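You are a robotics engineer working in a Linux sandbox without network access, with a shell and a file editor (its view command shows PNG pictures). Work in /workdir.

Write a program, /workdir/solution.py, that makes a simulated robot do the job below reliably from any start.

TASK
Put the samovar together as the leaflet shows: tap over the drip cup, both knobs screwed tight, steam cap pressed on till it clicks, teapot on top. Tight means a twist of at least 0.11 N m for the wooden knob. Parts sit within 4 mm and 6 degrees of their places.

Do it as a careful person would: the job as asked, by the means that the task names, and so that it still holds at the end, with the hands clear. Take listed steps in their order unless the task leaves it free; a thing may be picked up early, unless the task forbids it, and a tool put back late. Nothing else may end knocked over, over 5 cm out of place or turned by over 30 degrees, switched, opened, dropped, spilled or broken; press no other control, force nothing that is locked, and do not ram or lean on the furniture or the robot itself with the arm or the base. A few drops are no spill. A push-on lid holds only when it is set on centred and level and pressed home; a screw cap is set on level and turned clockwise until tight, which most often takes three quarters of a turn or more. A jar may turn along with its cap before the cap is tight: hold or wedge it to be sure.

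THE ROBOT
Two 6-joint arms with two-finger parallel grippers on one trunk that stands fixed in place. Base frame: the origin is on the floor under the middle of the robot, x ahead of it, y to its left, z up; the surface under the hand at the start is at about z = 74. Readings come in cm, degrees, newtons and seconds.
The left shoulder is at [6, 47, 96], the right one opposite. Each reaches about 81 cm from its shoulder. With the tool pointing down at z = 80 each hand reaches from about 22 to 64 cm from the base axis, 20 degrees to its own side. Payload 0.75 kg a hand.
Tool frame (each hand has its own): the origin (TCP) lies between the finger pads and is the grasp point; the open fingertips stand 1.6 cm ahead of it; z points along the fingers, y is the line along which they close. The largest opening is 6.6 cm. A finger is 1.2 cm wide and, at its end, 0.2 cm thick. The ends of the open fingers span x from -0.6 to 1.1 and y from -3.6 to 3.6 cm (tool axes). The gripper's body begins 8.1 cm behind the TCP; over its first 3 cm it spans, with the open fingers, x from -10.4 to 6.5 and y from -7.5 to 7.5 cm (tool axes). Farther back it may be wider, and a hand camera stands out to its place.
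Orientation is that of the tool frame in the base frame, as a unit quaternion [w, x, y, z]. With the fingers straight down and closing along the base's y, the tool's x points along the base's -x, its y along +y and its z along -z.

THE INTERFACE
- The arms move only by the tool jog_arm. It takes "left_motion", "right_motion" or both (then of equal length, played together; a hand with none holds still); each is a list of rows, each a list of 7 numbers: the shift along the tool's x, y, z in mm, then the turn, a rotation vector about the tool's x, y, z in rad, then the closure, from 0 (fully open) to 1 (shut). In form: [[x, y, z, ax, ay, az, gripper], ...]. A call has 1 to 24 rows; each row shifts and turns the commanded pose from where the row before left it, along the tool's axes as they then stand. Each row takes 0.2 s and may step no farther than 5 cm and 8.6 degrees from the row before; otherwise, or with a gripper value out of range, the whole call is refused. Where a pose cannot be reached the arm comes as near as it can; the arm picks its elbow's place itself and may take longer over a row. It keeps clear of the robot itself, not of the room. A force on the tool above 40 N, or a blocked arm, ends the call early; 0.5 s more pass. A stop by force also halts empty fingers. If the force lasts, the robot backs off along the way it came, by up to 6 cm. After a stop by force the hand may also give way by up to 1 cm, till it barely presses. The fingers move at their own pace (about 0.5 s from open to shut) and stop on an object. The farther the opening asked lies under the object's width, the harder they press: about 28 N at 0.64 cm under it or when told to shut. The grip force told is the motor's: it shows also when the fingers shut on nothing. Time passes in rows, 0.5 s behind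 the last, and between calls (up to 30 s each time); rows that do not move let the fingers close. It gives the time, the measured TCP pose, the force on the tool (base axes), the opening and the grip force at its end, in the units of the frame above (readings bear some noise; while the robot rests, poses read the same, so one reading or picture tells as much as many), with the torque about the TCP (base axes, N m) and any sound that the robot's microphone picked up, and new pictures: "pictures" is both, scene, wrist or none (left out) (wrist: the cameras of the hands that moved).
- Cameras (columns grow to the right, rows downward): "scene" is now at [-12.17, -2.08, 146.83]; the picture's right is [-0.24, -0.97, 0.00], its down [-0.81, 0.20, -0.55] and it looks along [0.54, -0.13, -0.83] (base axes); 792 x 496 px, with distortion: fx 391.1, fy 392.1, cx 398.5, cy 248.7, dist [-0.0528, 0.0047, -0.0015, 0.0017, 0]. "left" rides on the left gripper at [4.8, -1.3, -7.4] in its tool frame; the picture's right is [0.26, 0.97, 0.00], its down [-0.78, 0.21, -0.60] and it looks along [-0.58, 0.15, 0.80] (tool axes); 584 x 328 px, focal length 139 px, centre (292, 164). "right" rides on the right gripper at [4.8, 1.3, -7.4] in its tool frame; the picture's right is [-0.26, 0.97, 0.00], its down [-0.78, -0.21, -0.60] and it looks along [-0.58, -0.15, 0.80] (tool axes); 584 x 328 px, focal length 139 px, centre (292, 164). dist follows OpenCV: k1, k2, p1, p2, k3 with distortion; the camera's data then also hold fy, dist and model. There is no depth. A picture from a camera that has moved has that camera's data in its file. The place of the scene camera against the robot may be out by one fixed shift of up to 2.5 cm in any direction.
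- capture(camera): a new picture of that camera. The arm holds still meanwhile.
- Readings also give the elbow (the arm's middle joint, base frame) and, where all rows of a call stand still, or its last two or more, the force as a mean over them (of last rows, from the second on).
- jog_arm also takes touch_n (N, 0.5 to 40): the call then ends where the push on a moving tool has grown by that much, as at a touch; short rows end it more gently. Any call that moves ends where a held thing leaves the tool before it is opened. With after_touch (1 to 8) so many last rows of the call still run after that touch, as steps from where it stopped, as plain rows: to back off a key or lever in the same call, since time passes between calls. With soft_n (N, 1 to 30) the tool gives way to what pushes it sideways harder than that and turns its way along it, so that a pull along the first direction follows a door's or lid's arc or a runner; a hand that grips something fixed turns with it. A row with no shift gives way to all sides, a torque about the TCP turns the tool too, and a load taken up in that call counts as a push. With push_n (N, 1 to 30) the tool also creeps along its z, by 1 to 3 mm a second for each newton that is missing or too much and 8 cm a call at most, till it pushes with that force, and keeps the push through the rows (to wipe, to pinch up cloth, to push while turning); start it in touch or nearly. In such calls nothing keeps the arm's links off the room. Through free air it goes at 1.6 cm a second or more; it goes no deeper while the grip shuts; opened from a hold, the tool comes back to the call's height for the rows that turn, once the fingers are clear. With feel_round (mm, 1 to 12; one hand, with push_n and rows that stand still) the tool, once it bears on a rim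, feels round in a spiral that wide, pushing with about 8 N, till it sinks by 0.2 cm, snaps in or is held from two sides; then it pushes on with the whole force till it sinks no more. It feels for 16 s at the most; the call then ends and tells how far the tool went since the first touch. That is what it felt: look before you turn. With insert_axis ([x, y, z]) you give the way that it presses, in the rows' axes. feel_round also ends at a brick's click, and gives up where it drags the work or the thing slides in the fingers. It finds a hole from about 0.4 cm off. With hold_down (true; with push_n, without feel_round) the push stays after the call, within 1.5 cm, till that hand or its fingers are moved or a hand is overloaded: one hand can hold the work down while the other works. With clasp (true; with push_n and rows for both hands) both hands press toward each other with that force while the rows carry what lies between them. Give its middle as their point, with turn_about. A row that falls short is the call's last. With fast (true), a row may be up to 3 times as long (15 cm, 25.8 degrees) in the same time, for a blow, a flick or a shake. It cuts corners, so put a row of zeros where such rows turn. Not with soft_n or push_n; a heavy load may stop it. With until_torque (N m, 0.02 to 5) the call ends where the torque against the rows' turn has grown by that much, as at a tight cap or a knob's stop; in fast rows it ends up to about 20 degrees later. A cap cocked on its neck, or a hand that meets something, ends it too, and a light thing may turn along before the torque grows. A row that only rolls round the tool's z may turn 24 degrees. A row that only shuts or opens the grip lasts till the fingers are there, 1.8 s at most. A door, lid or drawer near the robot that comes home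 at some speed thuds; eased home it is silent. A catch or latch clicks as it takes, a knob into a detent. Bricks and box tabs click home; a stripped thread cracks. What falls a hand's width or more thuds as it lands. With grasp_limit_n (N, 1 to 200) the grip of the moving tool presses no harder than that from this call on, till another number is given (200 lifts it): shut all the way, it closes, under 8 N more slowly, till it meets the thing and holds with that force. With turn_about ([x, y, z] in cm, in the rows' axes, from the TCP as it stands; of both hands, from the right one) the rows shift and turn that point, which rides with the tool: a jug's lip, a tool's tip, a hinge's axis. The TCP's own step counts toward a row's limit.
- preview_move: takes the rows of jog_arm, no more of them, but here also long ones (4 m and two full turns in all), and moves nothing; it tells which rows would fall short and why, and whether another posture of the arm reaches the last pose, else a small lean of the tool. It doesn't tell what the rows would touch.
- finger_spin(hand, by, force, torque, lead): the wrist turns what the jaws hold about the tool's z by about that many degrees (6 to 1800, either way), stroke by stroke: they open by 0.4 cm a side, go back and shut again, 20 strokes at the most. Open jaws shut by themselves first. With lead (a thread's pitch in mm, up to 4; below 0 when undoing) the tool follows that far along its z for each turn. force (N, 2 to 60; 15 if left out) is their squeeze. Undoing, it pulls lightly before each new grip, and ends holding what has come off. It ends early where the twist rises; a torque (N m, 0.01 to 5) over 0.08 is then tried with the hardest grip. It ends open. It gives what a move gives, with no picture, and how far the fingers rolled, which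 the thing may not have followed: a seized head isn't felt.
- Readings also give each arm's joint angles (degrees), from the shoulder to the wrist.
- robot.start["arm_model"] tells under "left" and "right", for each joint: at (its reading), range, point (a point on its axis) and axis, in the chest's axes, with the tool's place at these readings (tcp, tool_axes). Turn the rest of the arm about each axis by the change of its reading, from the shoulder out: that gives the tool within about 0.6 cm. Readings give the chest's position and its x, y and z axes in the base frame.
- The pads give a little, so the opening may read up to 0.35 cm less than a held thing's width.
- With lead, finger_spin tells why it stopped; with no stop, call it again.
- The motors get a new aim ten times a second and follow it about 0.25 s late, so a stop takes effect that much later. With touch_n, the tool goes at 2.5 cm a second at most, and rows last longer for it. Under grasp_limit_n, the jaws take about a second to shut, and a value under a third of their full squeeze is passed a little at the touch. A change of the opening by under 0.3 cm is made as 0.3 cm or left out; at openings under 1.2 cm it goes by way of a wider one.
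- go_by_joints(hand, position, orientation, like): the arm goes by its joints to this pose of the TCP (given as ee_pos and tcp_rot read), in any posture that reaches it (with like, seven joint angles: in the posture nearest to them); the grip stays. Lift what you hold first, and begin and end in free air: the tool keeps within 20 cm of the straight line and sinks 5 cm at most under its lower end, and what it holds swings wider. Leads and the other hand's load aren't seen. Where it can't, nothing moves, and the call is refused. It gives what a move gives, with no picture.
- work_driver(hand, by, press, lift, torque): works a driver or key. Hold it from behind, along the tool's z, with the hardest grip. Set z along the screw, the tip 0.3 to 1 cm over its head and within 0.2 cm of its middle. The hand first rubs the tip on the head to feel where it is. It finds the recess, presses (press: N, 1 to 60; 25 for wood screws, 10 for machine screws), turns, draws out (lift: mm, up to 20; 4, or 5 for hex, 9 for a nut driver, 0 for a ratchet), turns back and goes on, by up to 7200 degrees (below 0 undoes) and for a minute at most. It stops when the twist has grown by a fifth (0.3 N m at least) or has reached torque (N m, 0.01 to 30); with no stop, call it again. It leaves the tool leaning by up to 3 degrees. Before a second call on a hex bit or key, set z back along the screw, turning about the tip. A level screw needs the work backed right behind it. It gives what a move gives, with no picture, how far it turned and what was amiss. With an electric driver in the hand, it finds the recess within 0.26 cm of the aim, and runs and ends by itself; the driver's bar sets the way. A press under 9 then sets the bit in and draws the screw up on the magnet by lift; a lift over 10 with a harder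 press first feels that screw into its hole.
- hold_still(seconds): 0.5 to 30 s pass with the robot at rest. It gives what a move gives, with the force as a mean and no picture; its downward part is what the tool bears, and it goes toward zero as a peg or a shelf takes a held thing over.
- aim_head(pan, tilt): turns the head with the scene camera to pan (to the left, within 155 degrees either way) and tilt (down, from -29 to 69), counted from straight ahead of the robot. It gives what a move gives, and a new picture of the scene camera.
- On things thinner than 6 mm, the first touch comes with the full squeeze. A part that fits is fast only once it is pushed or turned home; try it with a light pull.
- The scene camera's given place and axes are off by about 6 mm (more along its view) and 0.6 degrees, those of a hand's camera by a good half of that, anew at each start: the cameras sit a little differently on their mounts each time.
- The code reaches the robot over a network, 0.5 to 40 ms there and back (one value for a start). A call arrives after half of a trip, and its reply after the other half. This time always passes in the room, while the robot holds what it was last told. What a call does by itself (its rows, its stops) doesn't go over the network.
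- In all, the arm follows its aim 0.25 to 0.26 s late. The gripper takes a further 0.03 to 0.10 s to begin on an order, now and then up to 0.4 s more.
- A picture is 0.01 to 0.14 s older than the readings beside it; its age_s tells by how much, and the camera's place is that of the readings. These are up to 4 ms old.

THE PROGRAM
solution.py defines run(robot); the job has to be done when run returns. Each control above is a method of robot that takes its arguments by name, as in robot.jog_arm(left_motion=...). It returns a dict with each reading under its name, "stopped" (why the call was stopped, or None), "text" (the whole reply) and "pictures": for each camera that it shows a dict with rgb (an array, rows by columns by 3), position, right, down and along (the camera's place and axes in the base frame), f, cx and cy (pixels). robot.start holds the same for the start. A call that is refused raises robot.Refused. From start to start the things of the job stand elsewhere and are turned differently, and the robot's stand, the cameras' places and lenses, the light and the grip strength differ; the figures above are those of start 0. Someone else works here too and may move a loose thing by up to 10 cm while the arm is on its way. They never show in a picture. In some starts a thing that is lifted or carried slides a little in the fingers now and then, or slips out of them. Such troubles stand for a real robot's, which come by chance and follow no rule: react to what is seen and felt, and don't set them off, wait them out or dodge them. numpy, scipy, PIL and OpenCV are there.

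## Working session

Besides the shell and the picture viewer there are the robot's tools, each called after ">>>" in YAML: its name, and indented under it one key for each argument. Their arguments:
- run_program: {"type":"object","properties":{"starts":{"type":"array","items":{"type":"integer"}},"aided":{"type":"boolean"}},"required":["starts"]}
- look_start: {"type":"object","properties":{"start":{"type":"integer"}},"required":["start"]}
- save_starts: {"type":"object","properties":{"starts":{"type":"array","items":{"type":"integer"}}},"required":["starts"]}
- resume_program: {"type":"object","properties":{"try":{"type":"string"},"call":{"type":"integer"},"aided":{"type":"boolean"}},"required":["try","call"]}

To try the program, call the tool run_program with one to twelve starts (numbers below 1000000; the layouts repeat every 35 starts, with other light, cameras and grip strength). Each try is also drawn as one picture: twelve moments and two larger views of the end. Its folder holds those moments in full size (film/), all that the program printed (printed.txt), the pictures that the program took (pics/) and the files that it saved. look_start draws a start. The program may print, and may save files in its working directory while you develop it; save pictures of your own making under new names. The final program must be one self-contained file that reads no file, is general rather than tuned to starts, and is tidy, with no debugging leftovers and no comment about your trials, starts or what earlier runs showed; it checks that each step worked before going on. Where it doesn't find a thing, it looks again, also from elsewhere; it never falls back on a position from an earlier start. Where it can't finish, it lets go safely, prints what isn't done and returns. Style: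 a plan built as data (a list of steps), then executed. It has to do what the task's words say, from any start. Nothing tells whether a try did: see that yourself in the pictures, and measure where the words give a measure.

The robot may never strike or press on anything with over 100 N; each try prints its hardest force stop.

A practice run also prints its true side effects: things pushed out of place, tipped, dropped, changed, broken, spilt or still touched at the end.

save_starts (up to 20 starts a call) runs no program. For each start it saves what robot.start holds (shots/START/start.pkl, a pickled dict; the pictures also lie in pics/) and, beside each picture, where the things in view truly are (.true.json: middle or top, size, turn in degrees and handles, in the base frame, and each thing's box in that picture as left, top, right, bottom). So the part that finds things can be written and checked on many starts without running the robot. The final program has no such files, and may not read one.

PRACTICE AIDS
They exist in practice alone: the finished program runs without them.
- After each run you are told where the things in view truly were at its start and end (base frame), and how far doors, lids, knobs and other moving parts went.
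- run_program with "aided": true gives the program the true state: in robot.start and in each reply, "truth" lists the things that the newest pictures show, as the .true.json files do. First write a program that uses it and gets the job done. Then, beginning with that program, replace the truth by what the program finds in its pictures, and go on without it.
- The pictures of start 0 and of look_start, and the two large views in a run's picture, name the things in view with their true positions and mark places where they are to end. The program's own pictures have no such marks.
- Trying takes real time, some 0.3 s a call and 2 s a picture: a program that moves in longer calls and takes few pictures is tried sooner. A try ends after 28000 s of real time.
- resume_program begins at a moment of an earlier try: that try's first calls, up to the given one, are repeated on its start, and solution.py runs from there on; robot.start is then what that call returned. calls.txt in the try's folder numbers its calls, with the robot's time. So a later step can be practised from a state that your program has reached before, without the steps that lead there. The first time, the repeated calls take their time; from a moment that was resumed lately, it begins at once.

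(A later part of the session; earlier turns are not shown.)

>>> run_program:
  starts: [320,321,322,324,325,326,327,328,329,330,331,332]
  aided: true

```text
start 320: the program ran to its end; ended at 750 s after 428 calls; force stops 0; side effects: none; picture: runs/065_start320/film.png
truly, at the start (base frame, cm): samovar foot middle [46.5, 1.3, 77.1], turned -85.0 degrees; ash pan middle [26.0, -23.1, 75.0], turned 78.0 degrees; iron grate middle [37.3, -23.8, 75.4], turned -71.0 degrees; samovar urn middle [69.0, 26.7, 82.9], turned 148.0 degrees; ring lid middle [55.6, -19.4, 75.7], turned -99.0 degrees; samovar crown middle [52.2, -39.5, 76.2], turned -47.0 degrees; small teapot middle [36.1, -41.7, 77.9], turned -131.0 degrees; small teapot lid middle [28.4, -3.5, 75.6], turned -112.0 degrees; tap key middle [39.4, 15.4, 77.1], turned -49.0 degrees; wooden knob middle [31.7, 13.0, 75.2], turned -119.0 degrees; wooden knob middle [25.8, -12.1, 75.2], turned -147.0 degrees; steam cap middle [25.5, 24.1, 75.0], turned 178.0 degrees; key block middle [30.0, 36.0, 75.1], turned -90.0 degrees
truly, at the end (base frame, cm): samovar foot middle [31.1, -0.6, 77.1], turned -86.0 degrees; samovar urn middle [33.3, -0.4, 88.3], turned -84.0 degrees; ring lid middle [55.6, -19.4, 75.7], turned -99.0 degrees; samovar crown middle [52.2, -39.5, 76.2], turned -47.0 degrees; small teapot middle [40.7, -49.0, 77.9], turned -129.0 degrees; small teapot lid middle [56.0, 40.5, 75.6], turned -56.0 degrees; tap key middle [45.2, 16.5, 74.8], turned 28.0 degrees; wooden knob middle [44.2, 35.5, 75.8], turned 35.0 degrees; wooden knob middle [45.8, -27.7, 75.8], turned 132.0 degrees; steam cap middle [25.5, 24.1, 75.0], turned 178.0 degrees; key block middle [30.0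, 36.0, 75.1], turned -90.0 degrees
foot: not in sight: teapot
tap key: the left arm was stopped: stopped in row 7 (left hand): the held thing left the tool; the commanded pose is now the measured one
tap key: no way leads the tap key to its seat
tap key: no way leads the tap key to its seat
tap key: no way leads the tap key to its seat
tap key: no way leads the tap key to its seat
tap key: no way leads the tap key to its seat
tap key: no way leads the tap key to its seat
tap key: no way leads the tap key to its seat
tap key: no way leads the tap key to its seat
tap key: no way leads the tap key to its seat
Not done: tap key, ring lid, first knob, second knob, steam cap, crown, teapot, teapot lid

start 321: the program ran to its end; ended at 1509 s after 1056 calls; force stops 0; side effects: none; picture: runs/065_start321/film.png
truly, at the start (base frame, cm): samovar foot middle [49.4, 4.0, 77.1], turned -103.0 degrees; ash pan middle [38.9, -8.9, 75.0], turned 88.0 degrees; iron grate middle [40.8, -18.3, 75.4], turned -151.0 degrees; samovar urn middle [58.8, 33.2, 82.9], turned 123.0 degrees; ring lid middle [60.4, -18.4, 75.7], turned -103.0 degrees; samovar crown middle [62.2, -36.6, 76.2], turned -98.0 degrees; small teapot middle [47.0, -47.4, 77.9], turned -55.0 degrees; small teapot lid middle [37.8, -29.5, 75.6], turned 24.0 degrees; tap key middle [31.2, 5.4, 77.1], turned 154.0 degrees; wooden knob middle [32.9, 0.4, 75.2], turned 20.0 degrees; wooden knob middle [35.1, 25.1, 75.2], turned -35.0 degrees; steam cap middle [32.2, -14.3, 75.0], turned -27.0 degrees; key block middle [35.0, 36.0, 75.1], turned -90.0 degrees
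truly, at the end (base frame, cm): samovar foot middle [32.3, 3.2, 77.1], turned -102.0 degrees; samovar urn middle [34.3, 2.8, 88.3], turned -103.0 degrees; ring lid middle [38.0, 2.1, 93.5], turned -102.0 degrees; samovar crown middle [37.9, 1.9, 97.4], turned -27.0 degrees; small teapot middle [37.9, 2.0, 102.3], turned -102.0 degrees; small teapot lid middle [37.9, 2.0, 107.2], turned 162.0 degrees; tap key middle [26.0, 4.7, 86.7], turned -102.0 degrees; wooden knob middle [36.6, -4.0, 94.6], turned 116.0 degrees; wooden knob middle [39.3, 8.1, 94.6], turned -89.0 degrees; steam cap middle [32.3, 3.3, 93.9], turned -91.0 degrees; key block middle [35.0, 36.0, 75.1], turned -90.0 degrees
The samovar is put together.

start 322: the program ran to its end; ended at 1326 s after 866 calls; force stops 0; side effects: none; picture: runs/065_start322/film.png
truly, at the start (base frame, cm): samovar foot middle [41.2, 2.4, 77.1], turned -82.0 degrees; ash pan middle [62.0, 2.9, 75.0], turned 79.0 degrees; iron grate middle [36.2, -19.1, 75.4], turned 154.0 degrees; samovar urn middle [50.9, 27.4, 82.9], turned -176.0 degrees; ring lid middle [52.4, -17.2, 75.7], turned -104.0 degrees; samovar crown middle [51.2, -36.5, 76.2], turned -123.0 degrees; small teapot middle [36.3, -41.7, 77.9], turned 112.0 degrees; small teapot lid middle [30.5, -28.4, 75.6], turned 5.0 degrees; tap key middle [42.5, 46.3, 77.1], turned -52.0 degrees; wooden knob middle [28.2, 26.7, 75.2], turned 52.0 degrees; wooden knob middle [33.8, -10.9, 75.2], turned 12.0 degrees; steam cap middle [29.9, 21.0, 75.0], turned 130.0 degrees; key block middle [30.0, 36.0, 75.1], turned -90.0 degrees
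truly, at the end (base frame, cm): samovar foot middle [30.7, 1.2, 77.1], turned -81.0 degrees; ash pan middle [36.4, 2.1, 77.2], turned -110.0 degrees; iron grate middle [36.4, 1.9, 79.8], turned -79.0 degrees; samovar urn middle [32.8, 1.6, 88.3], turned -82.0 degrees; ring lid middle [36.4, 2.1, 93.5], turned -81.0 degrees; samovar crown middle [36.6, 2.1, 97.4], turned -157.0 degrees; small teapot middle [36.6, 2.0, 102.3], turned -81.0 degrees; small teapot lid middle [36.5, 2.1, 107.2], turned -77.0 degrees; tap key middle [24.4, 0.3, 86.7], turned -81.0 degrees; wooden knob middle [35.4, 8.2, 94.6], turned 37.0 degrees; wooden knob middle [37.4, -4.0, 94.6], turned 117.0 degrees; steam cap middle [30.7, 1.2, 93.9], turned -146.0 degrees; key block middle [30.0, 36.0, 75.1], turned -90.0 degrees
The samovar is put together.

start 324: the program ran to its end; ended at 1697 s after 1074 calls; force stops 0; side effects: none; picture: runs/065_start324/film.png
truly, at the start (base frame, cm): samovar foot middle [57.5, 12.1, 77.1], turned -89.0 degrees; ash pan middle [40.0, -26.8, 75.0], turned -159.0 degrees; iron grate middle [39.5, -13.5, 75.4], turned -15.0 degrees; samovar urn middle [59.3, 36.2, 82.9], turned 104.0 degrees; ring lid middle [59.9, -11.6, 75.7], turned -167.0 degrees; samovar crown middle [57.3, -29.5, 76.2], turned -125.0 degrees; small teapot middle [37.0, -36.5, 77.9], turned 179.0 degrees; small teapot lid middle [36.6, -3.2, 75.6], turned 154.0 degrees; tap key middle [34.5, 31.7, 77.1], turned -30.0 degrees; wooden knob middle [40.8, 19.5, 75.2], turned 20.0 degrees; wooden knob middle [38.4, 54.3, 75.2], turned 77.0 degrees; steam cap middle [29.5, -9.5, 75.0], turned 27.0 degrees; key block middle [35.0, 41.0, 75.1], turned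 -90.0 degrees
truly, at the end (base frame, cm): samovar foot middle [30.6, 1.3, 77.1], turned -89.0 degrees; samovar urn middle [32.8, 1.4, 88.3], turned -90.0 degrees; ring lid middle [36.5, 1.6, 93.5], turned -90.0 degrees; samovar crown middle [36.4, 1.4, 97.4], turned -95.0 degrees; small teapot middle [36.4, 1.4, 102.3], turned -90.0 degrees; small teapot lid middle [36.4, 1.5, 107.2], turned -12.0 degrees; tap key middle [24.3, 1.3, 86.7], turned -90.0 degrees; wooden knob middle [36.5, -4.6, 94.6], turned 27.0 degrees; wooden knob middle [36.5, 7.8, 94.6], turned -116.0 degrees; steam cap middle [30.7, 1.5, 93.9], turned -176.0 degrees; key block middle [35.0, 41.0, 75.1], turned -90.0 degrees
foot: the left arm was stopped: stopped in row 5 (left hand): the held thing left the tool; the commanded pose is now the measured one
ash pan: the right arm was stopped: stopped in row 17 (right hand): the held thing left the tool; the commanded pose is now the measured one
crown: the right arm was stopped: stopped in row 8 (right hand): the held thing left the tool; the commanded pose is now the measured one
The samovar is put together.

start 325: the program ran to its end; ended at 839 s after 530 calls; force stops 0; side effects: none; picture: runs/065_start325/film.png
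truly, at the start (base frame, cm): samovar foot middle [46.8, 6.3, 77.1], turned -96.0 degrees; ash pan middle [26.1, -5.5, 75.0], turned 49.0 degrees; iron grate middle [35.8, -12.2, 75.4], turned 115.0 degrees; samovar urn middle [53.6, 34.0, 82.9], turned -76.0 degrees; ring lid middle [51.6, -13.8, 75.7], turned -91.0 degrees; samovar crown middle [54.7, -31.4, 76.2], turned 55.0 degrees; small teapot middle [32.6, -37.3, 77.9], turned 156.0 degrees; small teapot lid middle [29.7, -21.5, 75.6], turned -82.0 degrees; tap key middle [32.7, 48.9, 77.1], turned -77.0 degrees; wooden knob middle [30.6, 21.9, 75.2], turned -174.0 degrees; wooden knob middle [26.9, 8.8, 75.2], turned -147.0 degrees; steam cap middle [27.4, -13.5, 75.0], turned 129.0 degrees; key block middle [30.0, 41.0, 75.1], turned -90.0 degrees
truly, at the end (base frame, cm): samovar foot middle [30.8, 2.2, 77.1], turned -96.0 degrees; samovar urn middle [33.1, 2.1, 88.3], turned -97.0 degrees; ring lid middle [51.6, -13.8, 75.7], turned -91.0 degrees; samovar crown middle [54.7, -31.4, 76.2], turned 55.0 degrees; small teapot middle [32.6, -37.3, 77.9], turned 156.0 degrees; small teapot lid middle [29.7, -21.5, 75.6], turned -82.0 degrees; tap key middle [28.4, 46.0, 74.8], turned 88.0 degrees; wooden knob middle [42.0, 51.3, 75.8], turned -174.0 degrees; wooden knob middle [44.7, -34.9, 75.8], turned -28.0 degrees; steam cap middle [27.4, -13.5, 75.0], turned 129.0 degrees; key block middle [30.0, 41.0, 75.1], turned -90.0 degrees
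foot: the left arm was stopped: stopped in row 12 (left hand): the held thing left the tool; the commanded pose is now the measured one
foot: not in sight: tap key
tap key: the tap key has moved
tap key: the tap key does not show where it was
tap key: the tap key has moved
tap key: the tap key has moved
tap key: the tap key has moved
tap key: the tap key does not show where it was
tap key: the tap key does not show where it was
tap key: the tap key has moved
tap key: the tap key does not show where it was
tap key: the tap key does not show where it was
Not done: tap key, ring lid, first knob, second knob, steam cap, crown, teapot, teapot lid

start 326: the program ran to its end; ended at 1426 s after 907 calls; force stops 1, the hardest at 40 N; side effects: none; picture: runs/065_start326/film.png
truly, at the start (base frame, cm): samovar foot middle [43.1, -4.0, 77.1], turned -90.0 degrees; ash pan middle [60.7, 1.1, 75.0], turned -16.0 degrees; iron grate middle [36.1, -17.9, 75.4], turned 61.0 degrees; samovar urn middle [54.8, 29.7, 82.9], turned 114.0 degrees; ring lid middle [51.7, -24.7, 75.7], turned 12.0 degrees; samovar crown middle [52.0, -42.2, 76.2], turned -165.0 degrees; small teapot middle [37.5, -52.6, 77.9], turned -65.0 degrees; small teapot lid middle [35.1, -36.6, 75.6], turned -37.0 degrees; tap key middle [30.2, 43.2, 77.1], turned 80.0 degrees; wooden knob middle [30.7, 16.2, 75.2], turned -51.0 degrees; wooden knob middle [25.9, -10.2, 75.2], turned 145.0 degrees; steam cap middle [51.5, 6.6, 75.0], turned 15.0 degrees; key block middle [30.0, 31.0, 75.1], turned -90.0 degrees
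truly, at the end (base frame, cm): samovar foot middle [31.9, 0.3, 77.1], turned -90.0 degrees; samovar urn middle [34.0, 0.3, 88.3], turned -89.0 degrees; ring lid middle [37.7, 0.3, 93.5], turned -88.0 degrees; samovar crown middle [37.7, 0.3, 97.4], turned 171.0 degrees; small teapot middle [37.8, 0.4, 102.3], turned -89.0 degrees; small teapot lid middle [37.8, 0.3, 107.2], turned 100.0 degrees; tap key middle [25.5, 0.1, 86.7], turned 90.0 degrees; wooden knob middle [37.5, 6.5, 94.6], turned -111.0 degrees; wooden knob middle [37.9, -5.9, 94.6], turned -100.0 degrees; steam cap middle [31.9, 0.2, 93.9], turned 92.0 degrees; key block middle [30.0, 31.0, 75.1], turned -90.0 degrees
teapot: the right arm was stopped: stopped in row 1 (right hand): the force on the tool passed its limit at 40 N (the readings are from after the stop); the commanded pose is now the measured one
The samovar is put together.

start 327: the program ran to its end; ended at 1349 s after 894 calls; force stops 0; side effects: none; picture: runs/065_start327/film.png
truly, at the start (base frame, cm): samovar foot middle [45.8, 1.9, 77.1], turned -92.0 degrees; ash pan middle [34.9, -13.5, 75.0], turned 84.0 degrees; iron grate middle [34.5, -28.1, 75.4], turned -99.0 degrees; samovar urn middle [62.9, 28.2, 82.9], turned 143.0 degrees; ring lid middle [50.4, -16.1, 75.7], turned -99.0 degrees; samovar crown middle [53.1, -37.7, 76.2], turned -84.0 degrees; small teapot middle [32.0, -45.6, 77.9], turned -49.0 degrees; small teapot lid middle [25.6, -30.7, 75.6], turned -103.0 degrees; tap key middle [23.8, 40.9, 77.1], turned -166.0 degrees; wooden knob middle [27.4, 11.5, 75.2], turned -160.0 degrees; wooden knob middle [41.5, 35.4, 75.2], turned 56.0 degrees; steam cap middle [32.6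, 12.2, 75.0], turned -70.0 degrees; key block middle [30.0, 36.0, 75.1], turned -90.0 degrees
truly, at the end (base frame, cm): samovar foot middle [31.2, 4.8, 77.1], turned -121.0 degrees; samovar urn middle [33.1, 3.6, 88.3], turned -121.0 degrees; ring lid middle [36.4, 1.7, 93.5], turned -119.0 degrees; samovar crown middle [36.2, 1.6, 97.4], turned 53.0 degrees; small teapot middle [36.4, 1.8, 102.3], turned -120.0 degrees; small teapot lid middle [36.4, 1.7, 107.2], turned 61.0 degrees; tap key middle [25.8, 7.9, 86.7], turned -121.0 degrees; wooden knob middle [33.4, -3.7, 94.6], turned 71.0 degrees; wooden knob middle [39.5, 7.1, 94.6], turned -144.0 degrees; steam cap middle [31.4, 4.6, 93.9], turned 29.0 degrees; key block middle [30.0, 36.0, 75.1], turned -90.0 degrees
The samovar is put together.

start 328: the program ran to its end; ended at 1413 s after 940 calls; force stops 0; side effects: none; picture: runs/065_start328/film.png
truly, at the start (base frame, cm): samovar foot middle [53.1, 1.0, 77.1], turned -90.0 degrees; ash pan middle [36.6, -17.9, 75.0], turned -28.0 degrees; iron grate middle [45.3, -18.9, 75.4], turned -88.0 degrees; samovar urn middle [68.6, 28.2, 82.9], turned 158.0 degrees; ring lid middle [61.9, -17.9, 75.7], turned -43.0 degrees; samovar crown middle [65.0, -46.7, 76.2], turned 157.0 degrees; small teapot middle [49.8, -40.3, 77.9], turned -76.0 degrees; small teapot lid middle [38.2, -29.7, 75.6], turned -97.0 degrees; tap key middle [49.0, 43.9, 77.1], turned 40.0 degrees; wooden knob middle [43.3, 13.8, 75.2], turned -56.0 degrees; wooden knob middle [36.4, 6.6, 75.2], turned -133.0 degrees; steam cap middle [33.1, -10.2, 75.0], turned -51.0 degrees; key block middle [40.0, 36.0, 75.1], turned -90.0 degrees
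truly, at the end (base frame, cm): samovar foot middle [33.1, 3.9, 77.1], turned -104.0 degrees; samovar urn middle [35.2, 3.5, 88.3], turned -104.0 degrees; ring lid middle [39.0, 2.5, 93.5], turned -103.0 degrees; samovar crown middle [38.9, 2.6, 97.4], turned -171.0 degrees; small teapot middle [39.1, 2.3, 102.3], turned -104.0 degrees; small teapot lid middle [39.2, 2.4, 107.2], turned 172.0 degrees; tap key middle [26.9, 5.5, 86.7], turned -105.0 degrees; wooden knob middle [40.4, 8.6, 94.6], turned 40.0 degrees; wooden knob middle [37.5, -3.5, 94.6], turned -82.0 degrees; steam cap middle [33.3, 3.8, 93.9], turned -109.0 degrees; key block middle [40.0, 36.0, 75.1], turned -90.0 degrees
urn: the urn does not show where it was
The samovar is put together.

start 329: the program ran to its end; ended at 1323 s after 877 calls; force stops 0; side effects: none; picture: runs/065_start329/film.png
truly, at the start (base frame, cm): samovar foot middle [38.1, 11.0, 77.1], turned -90.0 degrees; ash pan middle [29.9, -2.9, 75.0], turned -68.0 degrees; iron grate middle [31.7, -13.6, 75.4], turned 68.0 degrees; samovar urn middle [61.2, 35.9, 82.9], turned 148.0 degrees; ring lid middle [48.6, -7.8, 75.7], turned -83.0 degrees; samovar crown middle [48.0, -25.4, 76.2], turned 157.0 degrees; small teapot middle [28.5, -36.4, 77.9], turned -48.0 degrees; small teapot lid middle [20.8, -3.9, 75.6], turned 18.0 degrees; tap key middle [35.1, 52.1, 77.1], turned -88.0 degrees; wooden knob middle [56.3, 12.0, 75.2], turned 180.0 degrees; wooden knob middle [31.3, 31.5, 75.2], turned -166.0 degrees; steam cap middle [32.8, 21.0, 75.0], turned -91.0 degrees; leaflet middle [71.6, -17.9, 87.3], turned -82.0 degrees; key block middle [25.0, 46.0, 75.1], turned -90.0 degrees
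truly, at the end (base frame, cm): samovar foot middle [28.2, 10.1, 77.1], turned -148.0 degrees; samovar urn middle [29.3, 8.3, 88.3], turned -148.0 degrees; ring lid middle [31.2, 5.3, 93.5], turned -148.0 degrees; samovar crown middle [31.3, 5.0, 97.4], turned 119.0 degrees; small teapot middle [31.4, 5.1, 102.3], turned -147.0 degrees; small teapot lid middle [31.5, 5.2, 107.2], turned 97.0 degrees; tap key middle [24.8, 15.5, 86.7], turned -148.0 degrees; wooden knob middle [36.4, 8.6, 94.6], turned -136.0 degrees; wooden knob middle [25.9, 2.0, 94.6], turned 47.0 degrees; steam cap middle [28.1, 10.2, 93.9], turned -88.0 degrees; key block middle [25.0, 46.0, 75.1], turned -90.0 degrees
foot: the teapot lid has moved
The samovar is put together.

start 330: the program ran to its end; ended at 1644 s after 1052 calls; force stops 0; side effects: none; picture: runs/065_start330/film.png
truly, at the start (base frame, cm): samovar foot middle [57.4, -6.5, 77.1], turned 96.0 degrees; ash pan middle [33.2, -36.0, 75.0], turned -160.0 degrees; iron grate middle [34.9, -25.1, 75.4], turned 172.0 degrees; samovar urn middle [45.3, 15.5, 82.9], turned -90.0 degrees; ring lid middle [50.0, -29.0, 75.7], turned -90.0 degrees; samovar crown middle [52.8, -56.3, 76.2], turned 34.0 degrees; small teapot middle [37.0, -45.5, 77.9], turned 0.0 degrees; small teapot lid middle [39.4, -57.7, 75.6], turned 171.0 degrees; tap key middle [36.0, 35.9, 77.1], turned 127.0 degrees; wooden knob middle [34.6, -14.1, 75.2], turned 162.0 degrees; wooden knob middle [29.3, 8.7, 75.2], turned 24.0 degrees; steam cap middle [39.3, -7.9, 75.0], turned -31.0 degrees; key block middle [30.0, 26.0, 75.1], turned -90.0 degrees
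truly, at the end (base frame, cm): samovar foot middle [36.1, -3.0, 77.1], turned 96.0 degrees; ash pan middle [30.1, -3.8, 77.2], turned 116.0 degrees; iron grate middle [30.4, -3.7, 79.8], turned -32.0 degrees; samovar urn middle [33.8, -3.2, 88.3], turned 95.0 degrees; ring lid middle [30.3, -3.7, 93.5], turned 95.0 degrees; samovar crown middle [30.3, -3.6, 97.4], turned 95.0 degrees; small teapot middle [30.4, -3.4, 102.3], turned 96.0 degrees; small teapot lid middle [30.4, -3.4, 107.2], turned 30.0 degrees; tap key middle [42.3, -2.4, 86.7], turned -85.0 degrees; wooden knob middle [30.8, -9.8, 94.6], turned -165.0 degrees; wooden knob middle [29.7, 2.5, 94.6], turned 74.0 degrees; key block middle [30.0, 26.0, 75.1], turned -90.0 degrees
The samovar is put together.

start 331: the program ran to its end; ended at 2449 s after 1216 calls; force stops 0; side effects: none; picture: runs/065_start331/film.png
truly, at the start (base frame, cm): samovar foot middle [44.7, 4.9, 77.1], turned -91.0 degrees; ash pan middle [29.8, -11.9, 75.0], turned 64.0 degrees; iron grate middle [33.0, -23.6, 75.4], turned -79.0 degrees; samovar urn middle [54.6, 34.2, 82.9], turned -122.0 degrees; ring lid middle [51.1, -11.7, 75.7], turned -96.0 degrees; samovar crown middle [58.1, -36.7, 76.2], turned 130.0 degrees; small teapot middle [37.4, -41.2, 77.9], turned -22.0 degrees; small teapot lid middle [45.4, -26.5, 75.6], turned -139.0 degrees; tap key middle [31.8, 18.4, 77.1], turned 83.0 degrees; wooden knob middle [27.0, 12.8, 75.2], turned 16.0 degrees; wooden knob middle [25.3, -3.3, 75.2], turned -80.0 degrees; steam cap middle [38.3, -11.0, 75.0], turned -104.0 degrees; key block middle [30.0, 41.0, 75.1], turned -90.0 degrees
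truly, at the end (base frame, cm): samovar foot middle [31.3, 5.3, 77.1], turned -105.0 degrees; samovar urn middle [33.4, 4.7, 88.3], turned -106.0 degrees; ring lid middle [37.0, 3.6, 93.5], turned -105.0 degrees; samovar crown middle [58.1, -36.7, 76.2], turned 130.0 degrees; small teapot middle [37.4, -41.2, 77.9], turned -22.0 degrees; small teapot lid middle [45.4, -26.5, 75.6], turned -139.0 degrees; tap key middle [25.3, 7.0, 86.7], turned 76.0 degrees; wooden knob middle [38.5, 9.6, 94.6], turned -115.0 degrees; wooden knob middle [35.4, -2.4, 94.6], turned -176.0 degrees; steam cap middle [28.9, 4.3, 76.3], turned 26.0 degrees; key block middle [30.0, 41.0, 75.1], turned -90.0 degrees
steam cap: the steam cap does not click
steam cap: the fingers missed the steam cap
The steam cap shows nowhere else, so it is taken to be on its seat.
steam cap: the fingers missed the steam cap
The steam cap shows nowhere else, so it is taken to be on its seat.
steam cap: the fingers missed the steam cap
The steam cap shows nowhere else, so it is taken to be on its seat.
steam cap: the fingers missed the steam cap
The steam cap shows nowhere else, so it is taken to be on its seat.
steam cap: the fingers missed the steam cap
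The steam cap shows nowhere else, so it is taken to be on its seat.
steam cap: the fingers missed the steam cap
The steam cap shows nowhere else, so it is taken to be on its seat.
steam cap: the fingers missed the steam cap
The steam cap shows nowhere else, so it is taken to be on its seat.
steam cap: the fingers missed the steam cap
The steam cap shows nowhere else, so it is taken to be on its seat.
steam cap: the fingers missed the steam cap
Not done: steam cap, crown, teapot, teapot lid

start 332: the program ran to its end; ended at 1268 s after 841 calls; force stops 0; side effects: none; picture: runs/065_start332/film.png
truly, at the start (base frame, cm): samovar foot middle [48.9, 4.4, 77.1], turned -82.0 degrees; ash pan middle [40.9, -8.9, 75.0], turned -88.0 degrees; iron grate middle [32.6, -17.2, 75.4], turned 85.0 degrees; samovar urn middle [55.2, 35.1, 82.9], turned 87.0 degrees; ring lid middle [56.2, -17.5, 75.7], turned 118.0 degrees; samovar crown middle [53.5, -43.1, 76.2], turned -68.0 degrees; small teapot middle [37.5, -47.6, 77.9], turned -104.0 degrees; small teapot lid middle [36.8, -27.7, 75.6], turned 87.0 degrees; tap key middle [39.7, 33.3, 77.1], turned 73.0 degrees; wooden knob middle [31.7, 8.7, 75.2], turned -126.0 degrees; wooden knob middle [29.2, -9.4, 75.2], turned -120.0 degrees; steam cap middle [51.0, -32.5, 75.0], turned 111.0 degrees; key block middle [35.0, 36.0, 75.1], turned -90.0 degrees
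truly, at the end (base frame, cm): samovar foot middle [30.6, 0.8, 77.1], turned -83.0 degrees; samovar urn middle [32.7, 1.1, 88.3], turned -85.0 degrees; ring lid middle [36.5, 1.4, 93.5], turned -84.0 degrees; samovar crown middle [36.5, 1.4, 97.4], turned 45.0 degrees; small teapot middle [36.5, 1.5, 102.3], turned -84.0 degrees; small teapot lid middle [36.6, 1.6, 107.2], turned 4.0 degrees; tap key middle [24.2, 0.4, 86.7], turned 96.0 degrees; wooden knob middle [35.9, 7.5, 94.6], turned 85.0 degrees; wooden knob middle [37.2, -4.8, 94.6], turned -91.0 degrees; steam cap middle [30.8, 0.7, 93.9], turned 166.0 degrees; key block middle [35.0, 36.0, 75.1], turned -90.0 degrees
The samovar is put together.
```

```bash
cd /workdir/dev; grep -nE "TROUBLE|LEG tap|STEP tap" ../runs/065_start320/say.txt | head -8 | cut -c1-150; n=$(grep -m1 "STOPPED" ../runs/065_start320/say.txt | sed 's/\[\([0-9]*\)\].*/\1/'); ./g.sh 065_start320 $((n-6)) $((n+14)) "tap key" "inch|dip |pins|locate|TURN|sprang|  drag |opened|SOUND|  press|turn "; cat src/77_finder.py
```

```text
84:[17] LEG tap key left cost 6.3 False [40. 16. 74.] -> [47. 21. 74.] yaw -149 lean 0 tilt 0
338:[194] TROUBLE not in sight: teapot
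617:[394] STEP tap key t 693.0
618:[394] LEG tap key left cost 1.9 True [47. 21. 74.] -> [25. -1. 83.] yaw 96 lean 0 tilt 0
635:[408] TROUBLE the left arm was stopped: stopped in row 7 (left hand): the held thing left the tool; the commanded pose is now the measured one
636:[411] STEP tap key t 718.4
660:[417] TROUBLE no way leads the tap key to its seat
673:[422] STEP tap key t 741.8
[402] pick tap key left miss [-0.02 0.01 -0.01 0. 0. -0.] [-32.21 39.61 82.52 0.94 58.81 -63.58] T c [47.2, 21.0, 77.1] tilt 0 yaw -149.0 be [0.24 -0.22 0.06]
[404] width 0.49
[407] spot tap key ok d14 sh0.50 n50/53 sur0.7 [0.1 0.07 0.03] [1. -1.6 0.2] tf [-0.29 0.1 -0.06] yaw -0 tilt 0
[407] in hand [-0.04 0. -0.01 0.03 -0.87 0.01] T c [47.3, 21.0, 80.2] tilt 0 yaw -149.0 be [0.27 -0.14 0.06]
[407] safe way True
[408] STOPPED jog_arm stopped in row 7 (left hand): the held thing left the tool; the commanded pose is now the measured one
[408] TROUBLE the left arm was stopped: stopped in row 7 (left hand): the held thing left the tool; the commanded pose is now the measured one
[411] STEP tap key t 718.4
[414] find tap key
[417] find tap key
[417] spot tap key ok d36 sh0.72 n109/109 sur0.1 [0.01 -0. -0.06] [0.2 0.1 -0.2] tf [-1.83 -4. 0.] yaw 2 tilt 99
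[417] twin tap key 58.64830152968607
[417] TROUBLE no way leads the tap key to its seat
[422] spot tap key ok d93 sh0.64 n73/73 sur0.4 [-0.1 -0.02 -0.01] [-0. -0.1 1.4] tf [-1.73 -3.97 -0.05] yaw 1 tilt 99
[422] STEP tap key t 741.8
[422] TROUBLE no way leads the tap key to its seat
# ---------------------------------------------------------------- finder

PLAIN = 1.  # likeness and share of marks, added, from which a part counts as found


def tones(picture):
    """Masks of a picture by material, judged against the green of the table, and the stretch that the table covers."""
    rgb = cv2.GaussianBlur(picture.rgb, (0, 0), .6) + 4
    green = (rgb[..., 1] > 1.17 * rgb[..., 0]) & (rgb[..., 1] > rgb[..., 2]) & (picture.free > 0)
    ratio = np.log(rgb / np.median(rgb[green if green.any() else ~green], 0))
    light = ratio[..., 1]
    red, blue = ratio[..., 0] - light, ratio[..., 2] - light
    grey, black = (red > .14) & (red < .6) & (blue > -.05), (light < -.55) & (blue > -.25) & (red + blue > .1) & (red < .5)
    table = (red < .14) & (abs(blue) < .3) & (light < .4) & ~black & (picture.free > 0)
    _, labels, sizes, _ = cv2.connectedComponentsWithStats(cv2.erode(table.astype(np.uint8), np.ones((3, 3))))
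    stretch = np.isin(labels, 1 + np.flatnonzero(sizes[1:, 4] > sizes[1:, 4].max(initial=0) / 6)).astype(np.uint8)
    if stretch.any():
        cv2.fillConvexPoly(stretch, cv2.convexHull(cv2.findNonZero(stretch)), 1)
    return {'table': table, 'stretch': stretch, 'black': black,
            'steel': grey & (abs(light) < .6), 'white': grey & (light > .35),
            'brass': (blue < -.45) & (red > .1) & (red < .8 - .3 * (blue + .45)),
            'brown': (red > .5) & (light < -.1) & (blue > -1.2), 'wood': (red > .45) & (light > -.3) & (abs(blue + .45) < .35)}


def hide_platform(picture):
    pixels = np.indices(picture.free.shape[::-1]).T
    picture.free[picture.on_level(pixels, PLATFORM_TOP)[:, 0].reshape(picture.free.shape) < PLATFORM_FRONT - .5] = 0


def values_at(image, picture, points):
    """An image's values where points show; 0 where they don't."""
    pixels = picture.project(points)
    shown = picture.sees(pixels)
    column, row = np.moveaxis(np.rint(pixels * shown[..., None]).astype(int), -1, 0)
    return image[row, column] * shown


def hulls(picture, shape, pose, margin=0.):
    """The outlines, in pixels, of a shape's drums that lie ahead of the camera."""
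    circle = turn(Z, range(0, 360, 30))[:, :3, 0]
    drums = [apply(pose, np.vstack([circle * (radius + margin) + (x, y, z) for z in (bottom - margin, top + margin)]))
             for x, y, radius, bottom, top, _ in shape.solid]
    drums = [drum[(drum - picture.pose[:3, 3]) @ picture.pose[:3, 2] > 1] for drum in drums]
    return [cv2.convexHull(np.rint(picture.project(drum).clip(-3e3, 3e3)).astype(np.int32)) for drum in drums if len(drum)]


def covered(picture, things):
    """A copy of the picture without the things (shape, pose) that are accounted for."""
    rest = copy.copy(picture)
    rest.free = picture.free.copy()
    for shape, pose in things:
        for hull in hulls(picture, shape, pose, .3):
            cv2.fillConvexPoly(rest.free, hull, 0)
    return rest


def likeness(picture, masks, part, pose):
    """How well a part's silhouette is filled with its material and surrounded by table; at most 1."""
    layers = np.zeros((3, *picture.free.shape), np.uint8)
    for layer, margin in zip(layers, (-.1, .15, .8 + part.shape.radius / 15)):
        for hull in hulls(picture, part.shape, pose, margin):
            cv2.fillConvexPoly(layer, hull, 1)
    left, top, width, height = cv2.boundingRect(layers[2])
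    box = np.s_[top:top + height, left:left + width]
    inside, edge, near, free = (image[box] > 0 for image in (*layers, picture.free))
    own, other = masks[part.tone][box], ~masks['table'][box]
    if (inside & free).sum() < .55 * inside.sum() + 5 or not (near & ~edge & free).any():
        return -1.
    return (.6 * own + .4 * other)[inside & free].mean() - (.6 * own + .6 * other)[near & ~edge & free].mean() - .3 * (~free[inside]).mean()


def candidates(picture, masks, part, rest, middle, span):
    """Poses on the table within span of middle at which a part would show in its own colour."""
    shape, centre = part.shape, apply(rest, part.shape.height / 2 * Z[None])
    pitch = np.clip(shape.radius / 5, .4, 1)
    places = np.mgrid[-span:span:pitch, -span:span:pitch, :1].reshape(3, -1).T + [*middle, 0]
    places = places[(places[:, 0] > PLATFORM_FRONT - 2) & (places[:, 0] < 85) & (abs(places[:, 1]) < 65)]
    fill = cv2.blur(((.7 * masks[part.tone] + .3 * ~masks['table']) * masks['stretch']).astype(np.float32), (3, 3))
    core = centre * Z + np.vstack([np.eye(3), -np.eye(3)]) * min(shape.radius / 2, 4)
    places = places[values_at(fill, picture, core + places[:, None]).mean(1) > .3]
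    period = 360 / len(part.turns) if on_end(rest) else 360
    yaws = np.arange(0, period if period > 15 and shape is not LID else 1, min(80 / shape.radius, 22.5))
    poses = np.concatenate([placed_at(places + yaw * Z, shift(-centre[0, :2], 0) @ rest) for yaw in yaws])
    points = shape_balls(shape)[:, :3]
    merits = values_at(fill, picture, apply(poses, points[::len(points) // 50 + 1])).mean(1)
    middles, chosen = np.tile(places, (len(yaws), 1)), []
    for _ in range(6):
        if merits.max(initial=0) > .35:
            near = np.flatnonzero(norm(middles - middles[merits.argmax()], axis=1) < shape.radius + 1)
            near = near[np.argsort(-merits[near])]
            best_by_yaw = np.unique(near // len(places), return_index=True)[1]
            chosen += list(poses[np.union1d(near[:30:3], near[best_by_yaw * (not on_end(rest))])])
            merits[near] = 0
    return sorted(chosen, key=lambda pose: -likeness(picture, masks, part, pose))


def swung(shape, pose, yaw):
    """A pose turned about the vertical through the middle of the shape's axis."""
    middle = middle_of(shape, pose)
    return shift(middle) @ turn(Z, yaw) @ shift(-middle) @ pose


def evidence(share, seen):
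    """What a fit's marks say for it; those that are missing speak against it."""
    return seen * (share - .4)


def locate(picture, masks, part, rests, middle, span):
    """A part's pose on the table as fitted, and as it rests exactly; None where it doesn't show plainly."""
    def fit(start):
        pose, _, share, seen = refine(picture, part.shape, start, start, spread(1, .1, 1.5, 12))
        return likeness(picture, masks, part, pose), share, seen, pose

    found = []
    for rest in rests:
        fits = [fit(pose) for pose in candidates(picture, masks, part, rest, middle, span)[:4 if on_end(rest) else 8]]
        alike, share, _, pose = max(fits, key=lambda fit: fit[0] + fit[1], default=(-1, 0, 0, None))
        if alike + share > .5 and (part.turns != ANY_TURN or not on_end(pose)):
            if part.shape is LID:
                fits = [fit(best_turn(picture, lid_pins(), pose, 180)[0])]
            else:
                fits += [fit(swung(part.shape, pose, yaw)) for yaw in np.arange(0, 360, 15 if part.shape.radius > 6 else 30)]
            most = max(fit[2] for fit in fits)
            alike, share, _, pose = max(fits, key=lambda fit: fit[0] + evidence(*fit[1:3]) / most)
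        if alike + share > PLAIN:
            found.append((alike + share, pose, placed_at(np.array([[*pose[:2, 3], heading((pose @ inv(rest))[:3, 0])]]), rest)[0]))
        say('    locate', f'{alike:.2f} {share:.2f}', None if pose is None else pose[:3, 3])  #dev
    return max(found, key=lambda fit: fit[0])[1:] if found else None


def vanished(picture, masks, shape, pose):
    """Whether bare table shows where a thing should be."""
    inside = np.zeros_like(picture.free)
    for hull in hulls(picture, shape, pose, -.1):
        cv2.fillConvexPoly(inside, hull, 1)
    shown = inside & picture.free > 0
    return shown.sum() > .3 * inside.sum() + 10 and masks['table'][shown].mean() > .65


def table_points(picture, masks, reach):
    """Places at which a picture shows the table, up to reach times as far from the camera as that is high."""
    rows, columns = np.nonzero(cv2.erode((masks['table'] & masks['stretch']).astype(np.uint8), np.ones((5, 5)))[::3, ::3])
    points = picture.on_level(np.c_[np.r_[columns, 0], np.r_[rows, 0]] * 3, TABLE)[:-1]
    return points[norm(points - picture.pose[:3, 3], axis=1) < reach * (picture.pose[2, 3] - TABLE), :2]


def locate_leaflet(picture, masks):
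    """The leaflet's pose, from the line on which its white face meets the table; None if there is none."""
    poses = placed_at(np.mgrid[55:95., -50:51:2, -135:-44:3].reshape(3, -1).T, shift(0, 0, TABLE))
    along = np.linspace(-20, 20, 14)
    face = apply(poses, np.array([(x, -9.65 + .45 * z, z) for x in along for z in (.5, 3)]))
    front = apply(poses, np.array([(x, -10.6, 0) for x in along] + [(x, -9, 0) for x in (-24, -22.5, 22.5, 24)]))
    merits = values_at(masks['white'], picture, face).mean(1) + values_at(masks['table'], picture, front).mean(1)
    return poses[merits.argmax()] if merits.max() > 1.3 else None
```

View /workdir/runs/065_start325/film.png

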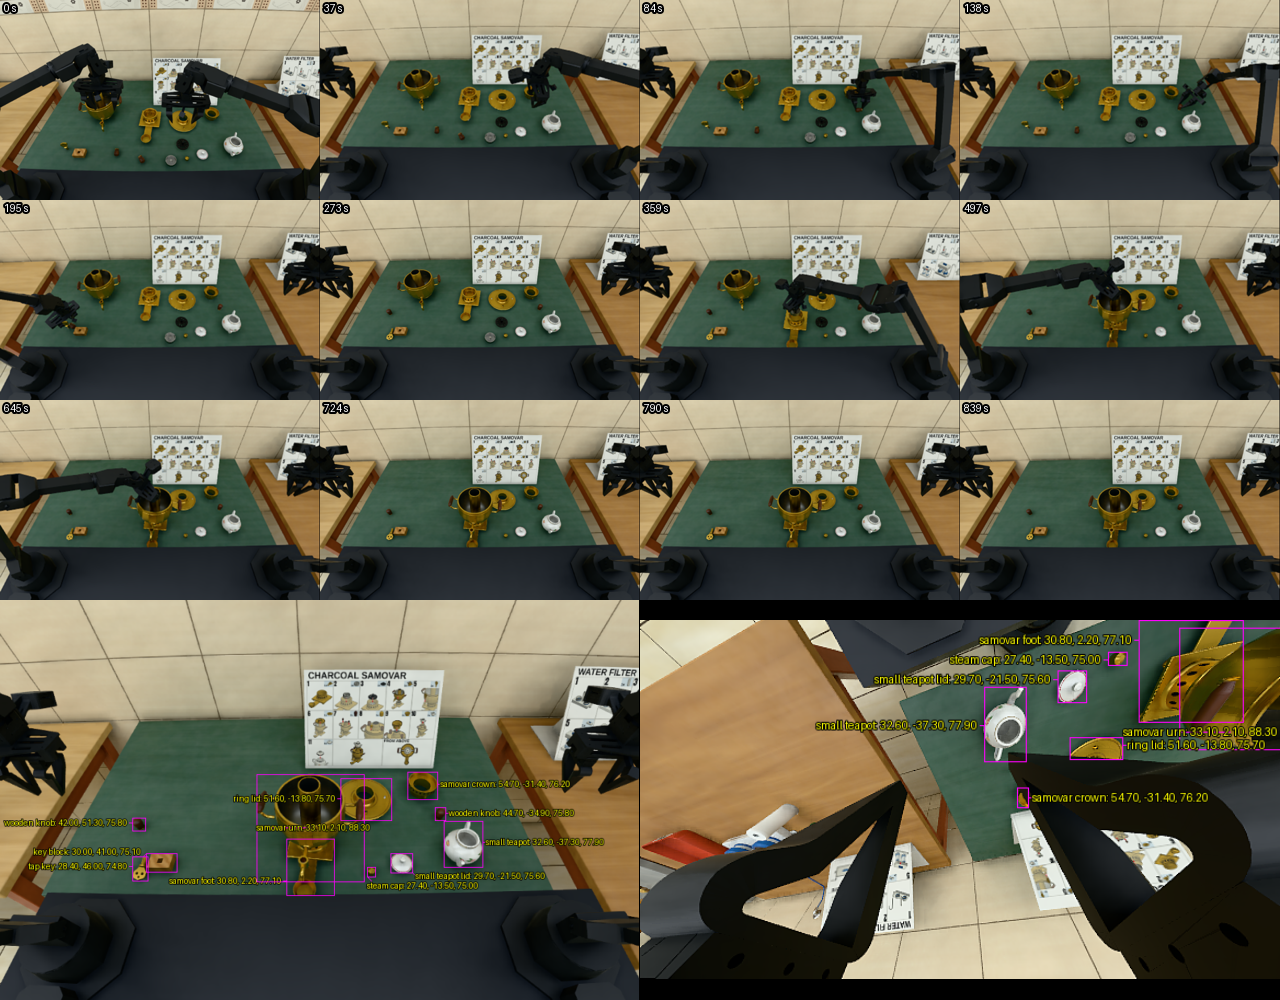

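```bash
cd /workdir/dev; ls ../runs | tail -15; cat g.sh; wc -l src/*.py
```

```text
064_start318
064_start319
064_start323
065_start320
065_start321
065_start322
065_start324
065_start325
065_start326
065_start327
065_start328
065_start329
065_start330
065_start331
065_start332
#!/bin/bash
# g.sh RUN a b [spot regex] [exclude regex]: compact log between calls a and b
f=$(ls -d /workdir/runs/$1*|head -1)/say.txt
awk -v a=$2 -v b=$3 -v sp="${4:-NOPE}" -v ex="${5:-inch|dip |pins|locate|  find|twin|TURN|sprang|  drag |opened|  width|SOUND|  press}" '{n=substr($1,2)+0} n>=a&&n<=b{ if ($2=="spot") {if ($0~sp) print} else if ($0!~ex) print}' $f | sed 's/\[ */[/g; s/  */ /g; s/ \]/]/g; s/true-fit/tf/; s/belief-err/be/; s/TRUE z \[[^]]*\]/T/' | cut -c1-${W:-175}
    18 src/00_head.py
    94 src/10_geometry.py
    69 src/20_kinematics.py
    74 src/30_marks.py
   188 src/40_vision.py
   134 src/50_parts.py
    38 src/55_hand.py
   137 src/60_belief.py
   128 src/65_room.py
   172 src/70_arm.py
    83 src/75_grips.py
   154 src/77_finder.py
    22 src/78_plan.py
   219 src/80_rig.py
   118 src/82_survey.py
   329 src/85_planner.py
   146 src/88_approach.py
   338 src/90_hands.py
   181 src/95_job.py
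  2642 total
```

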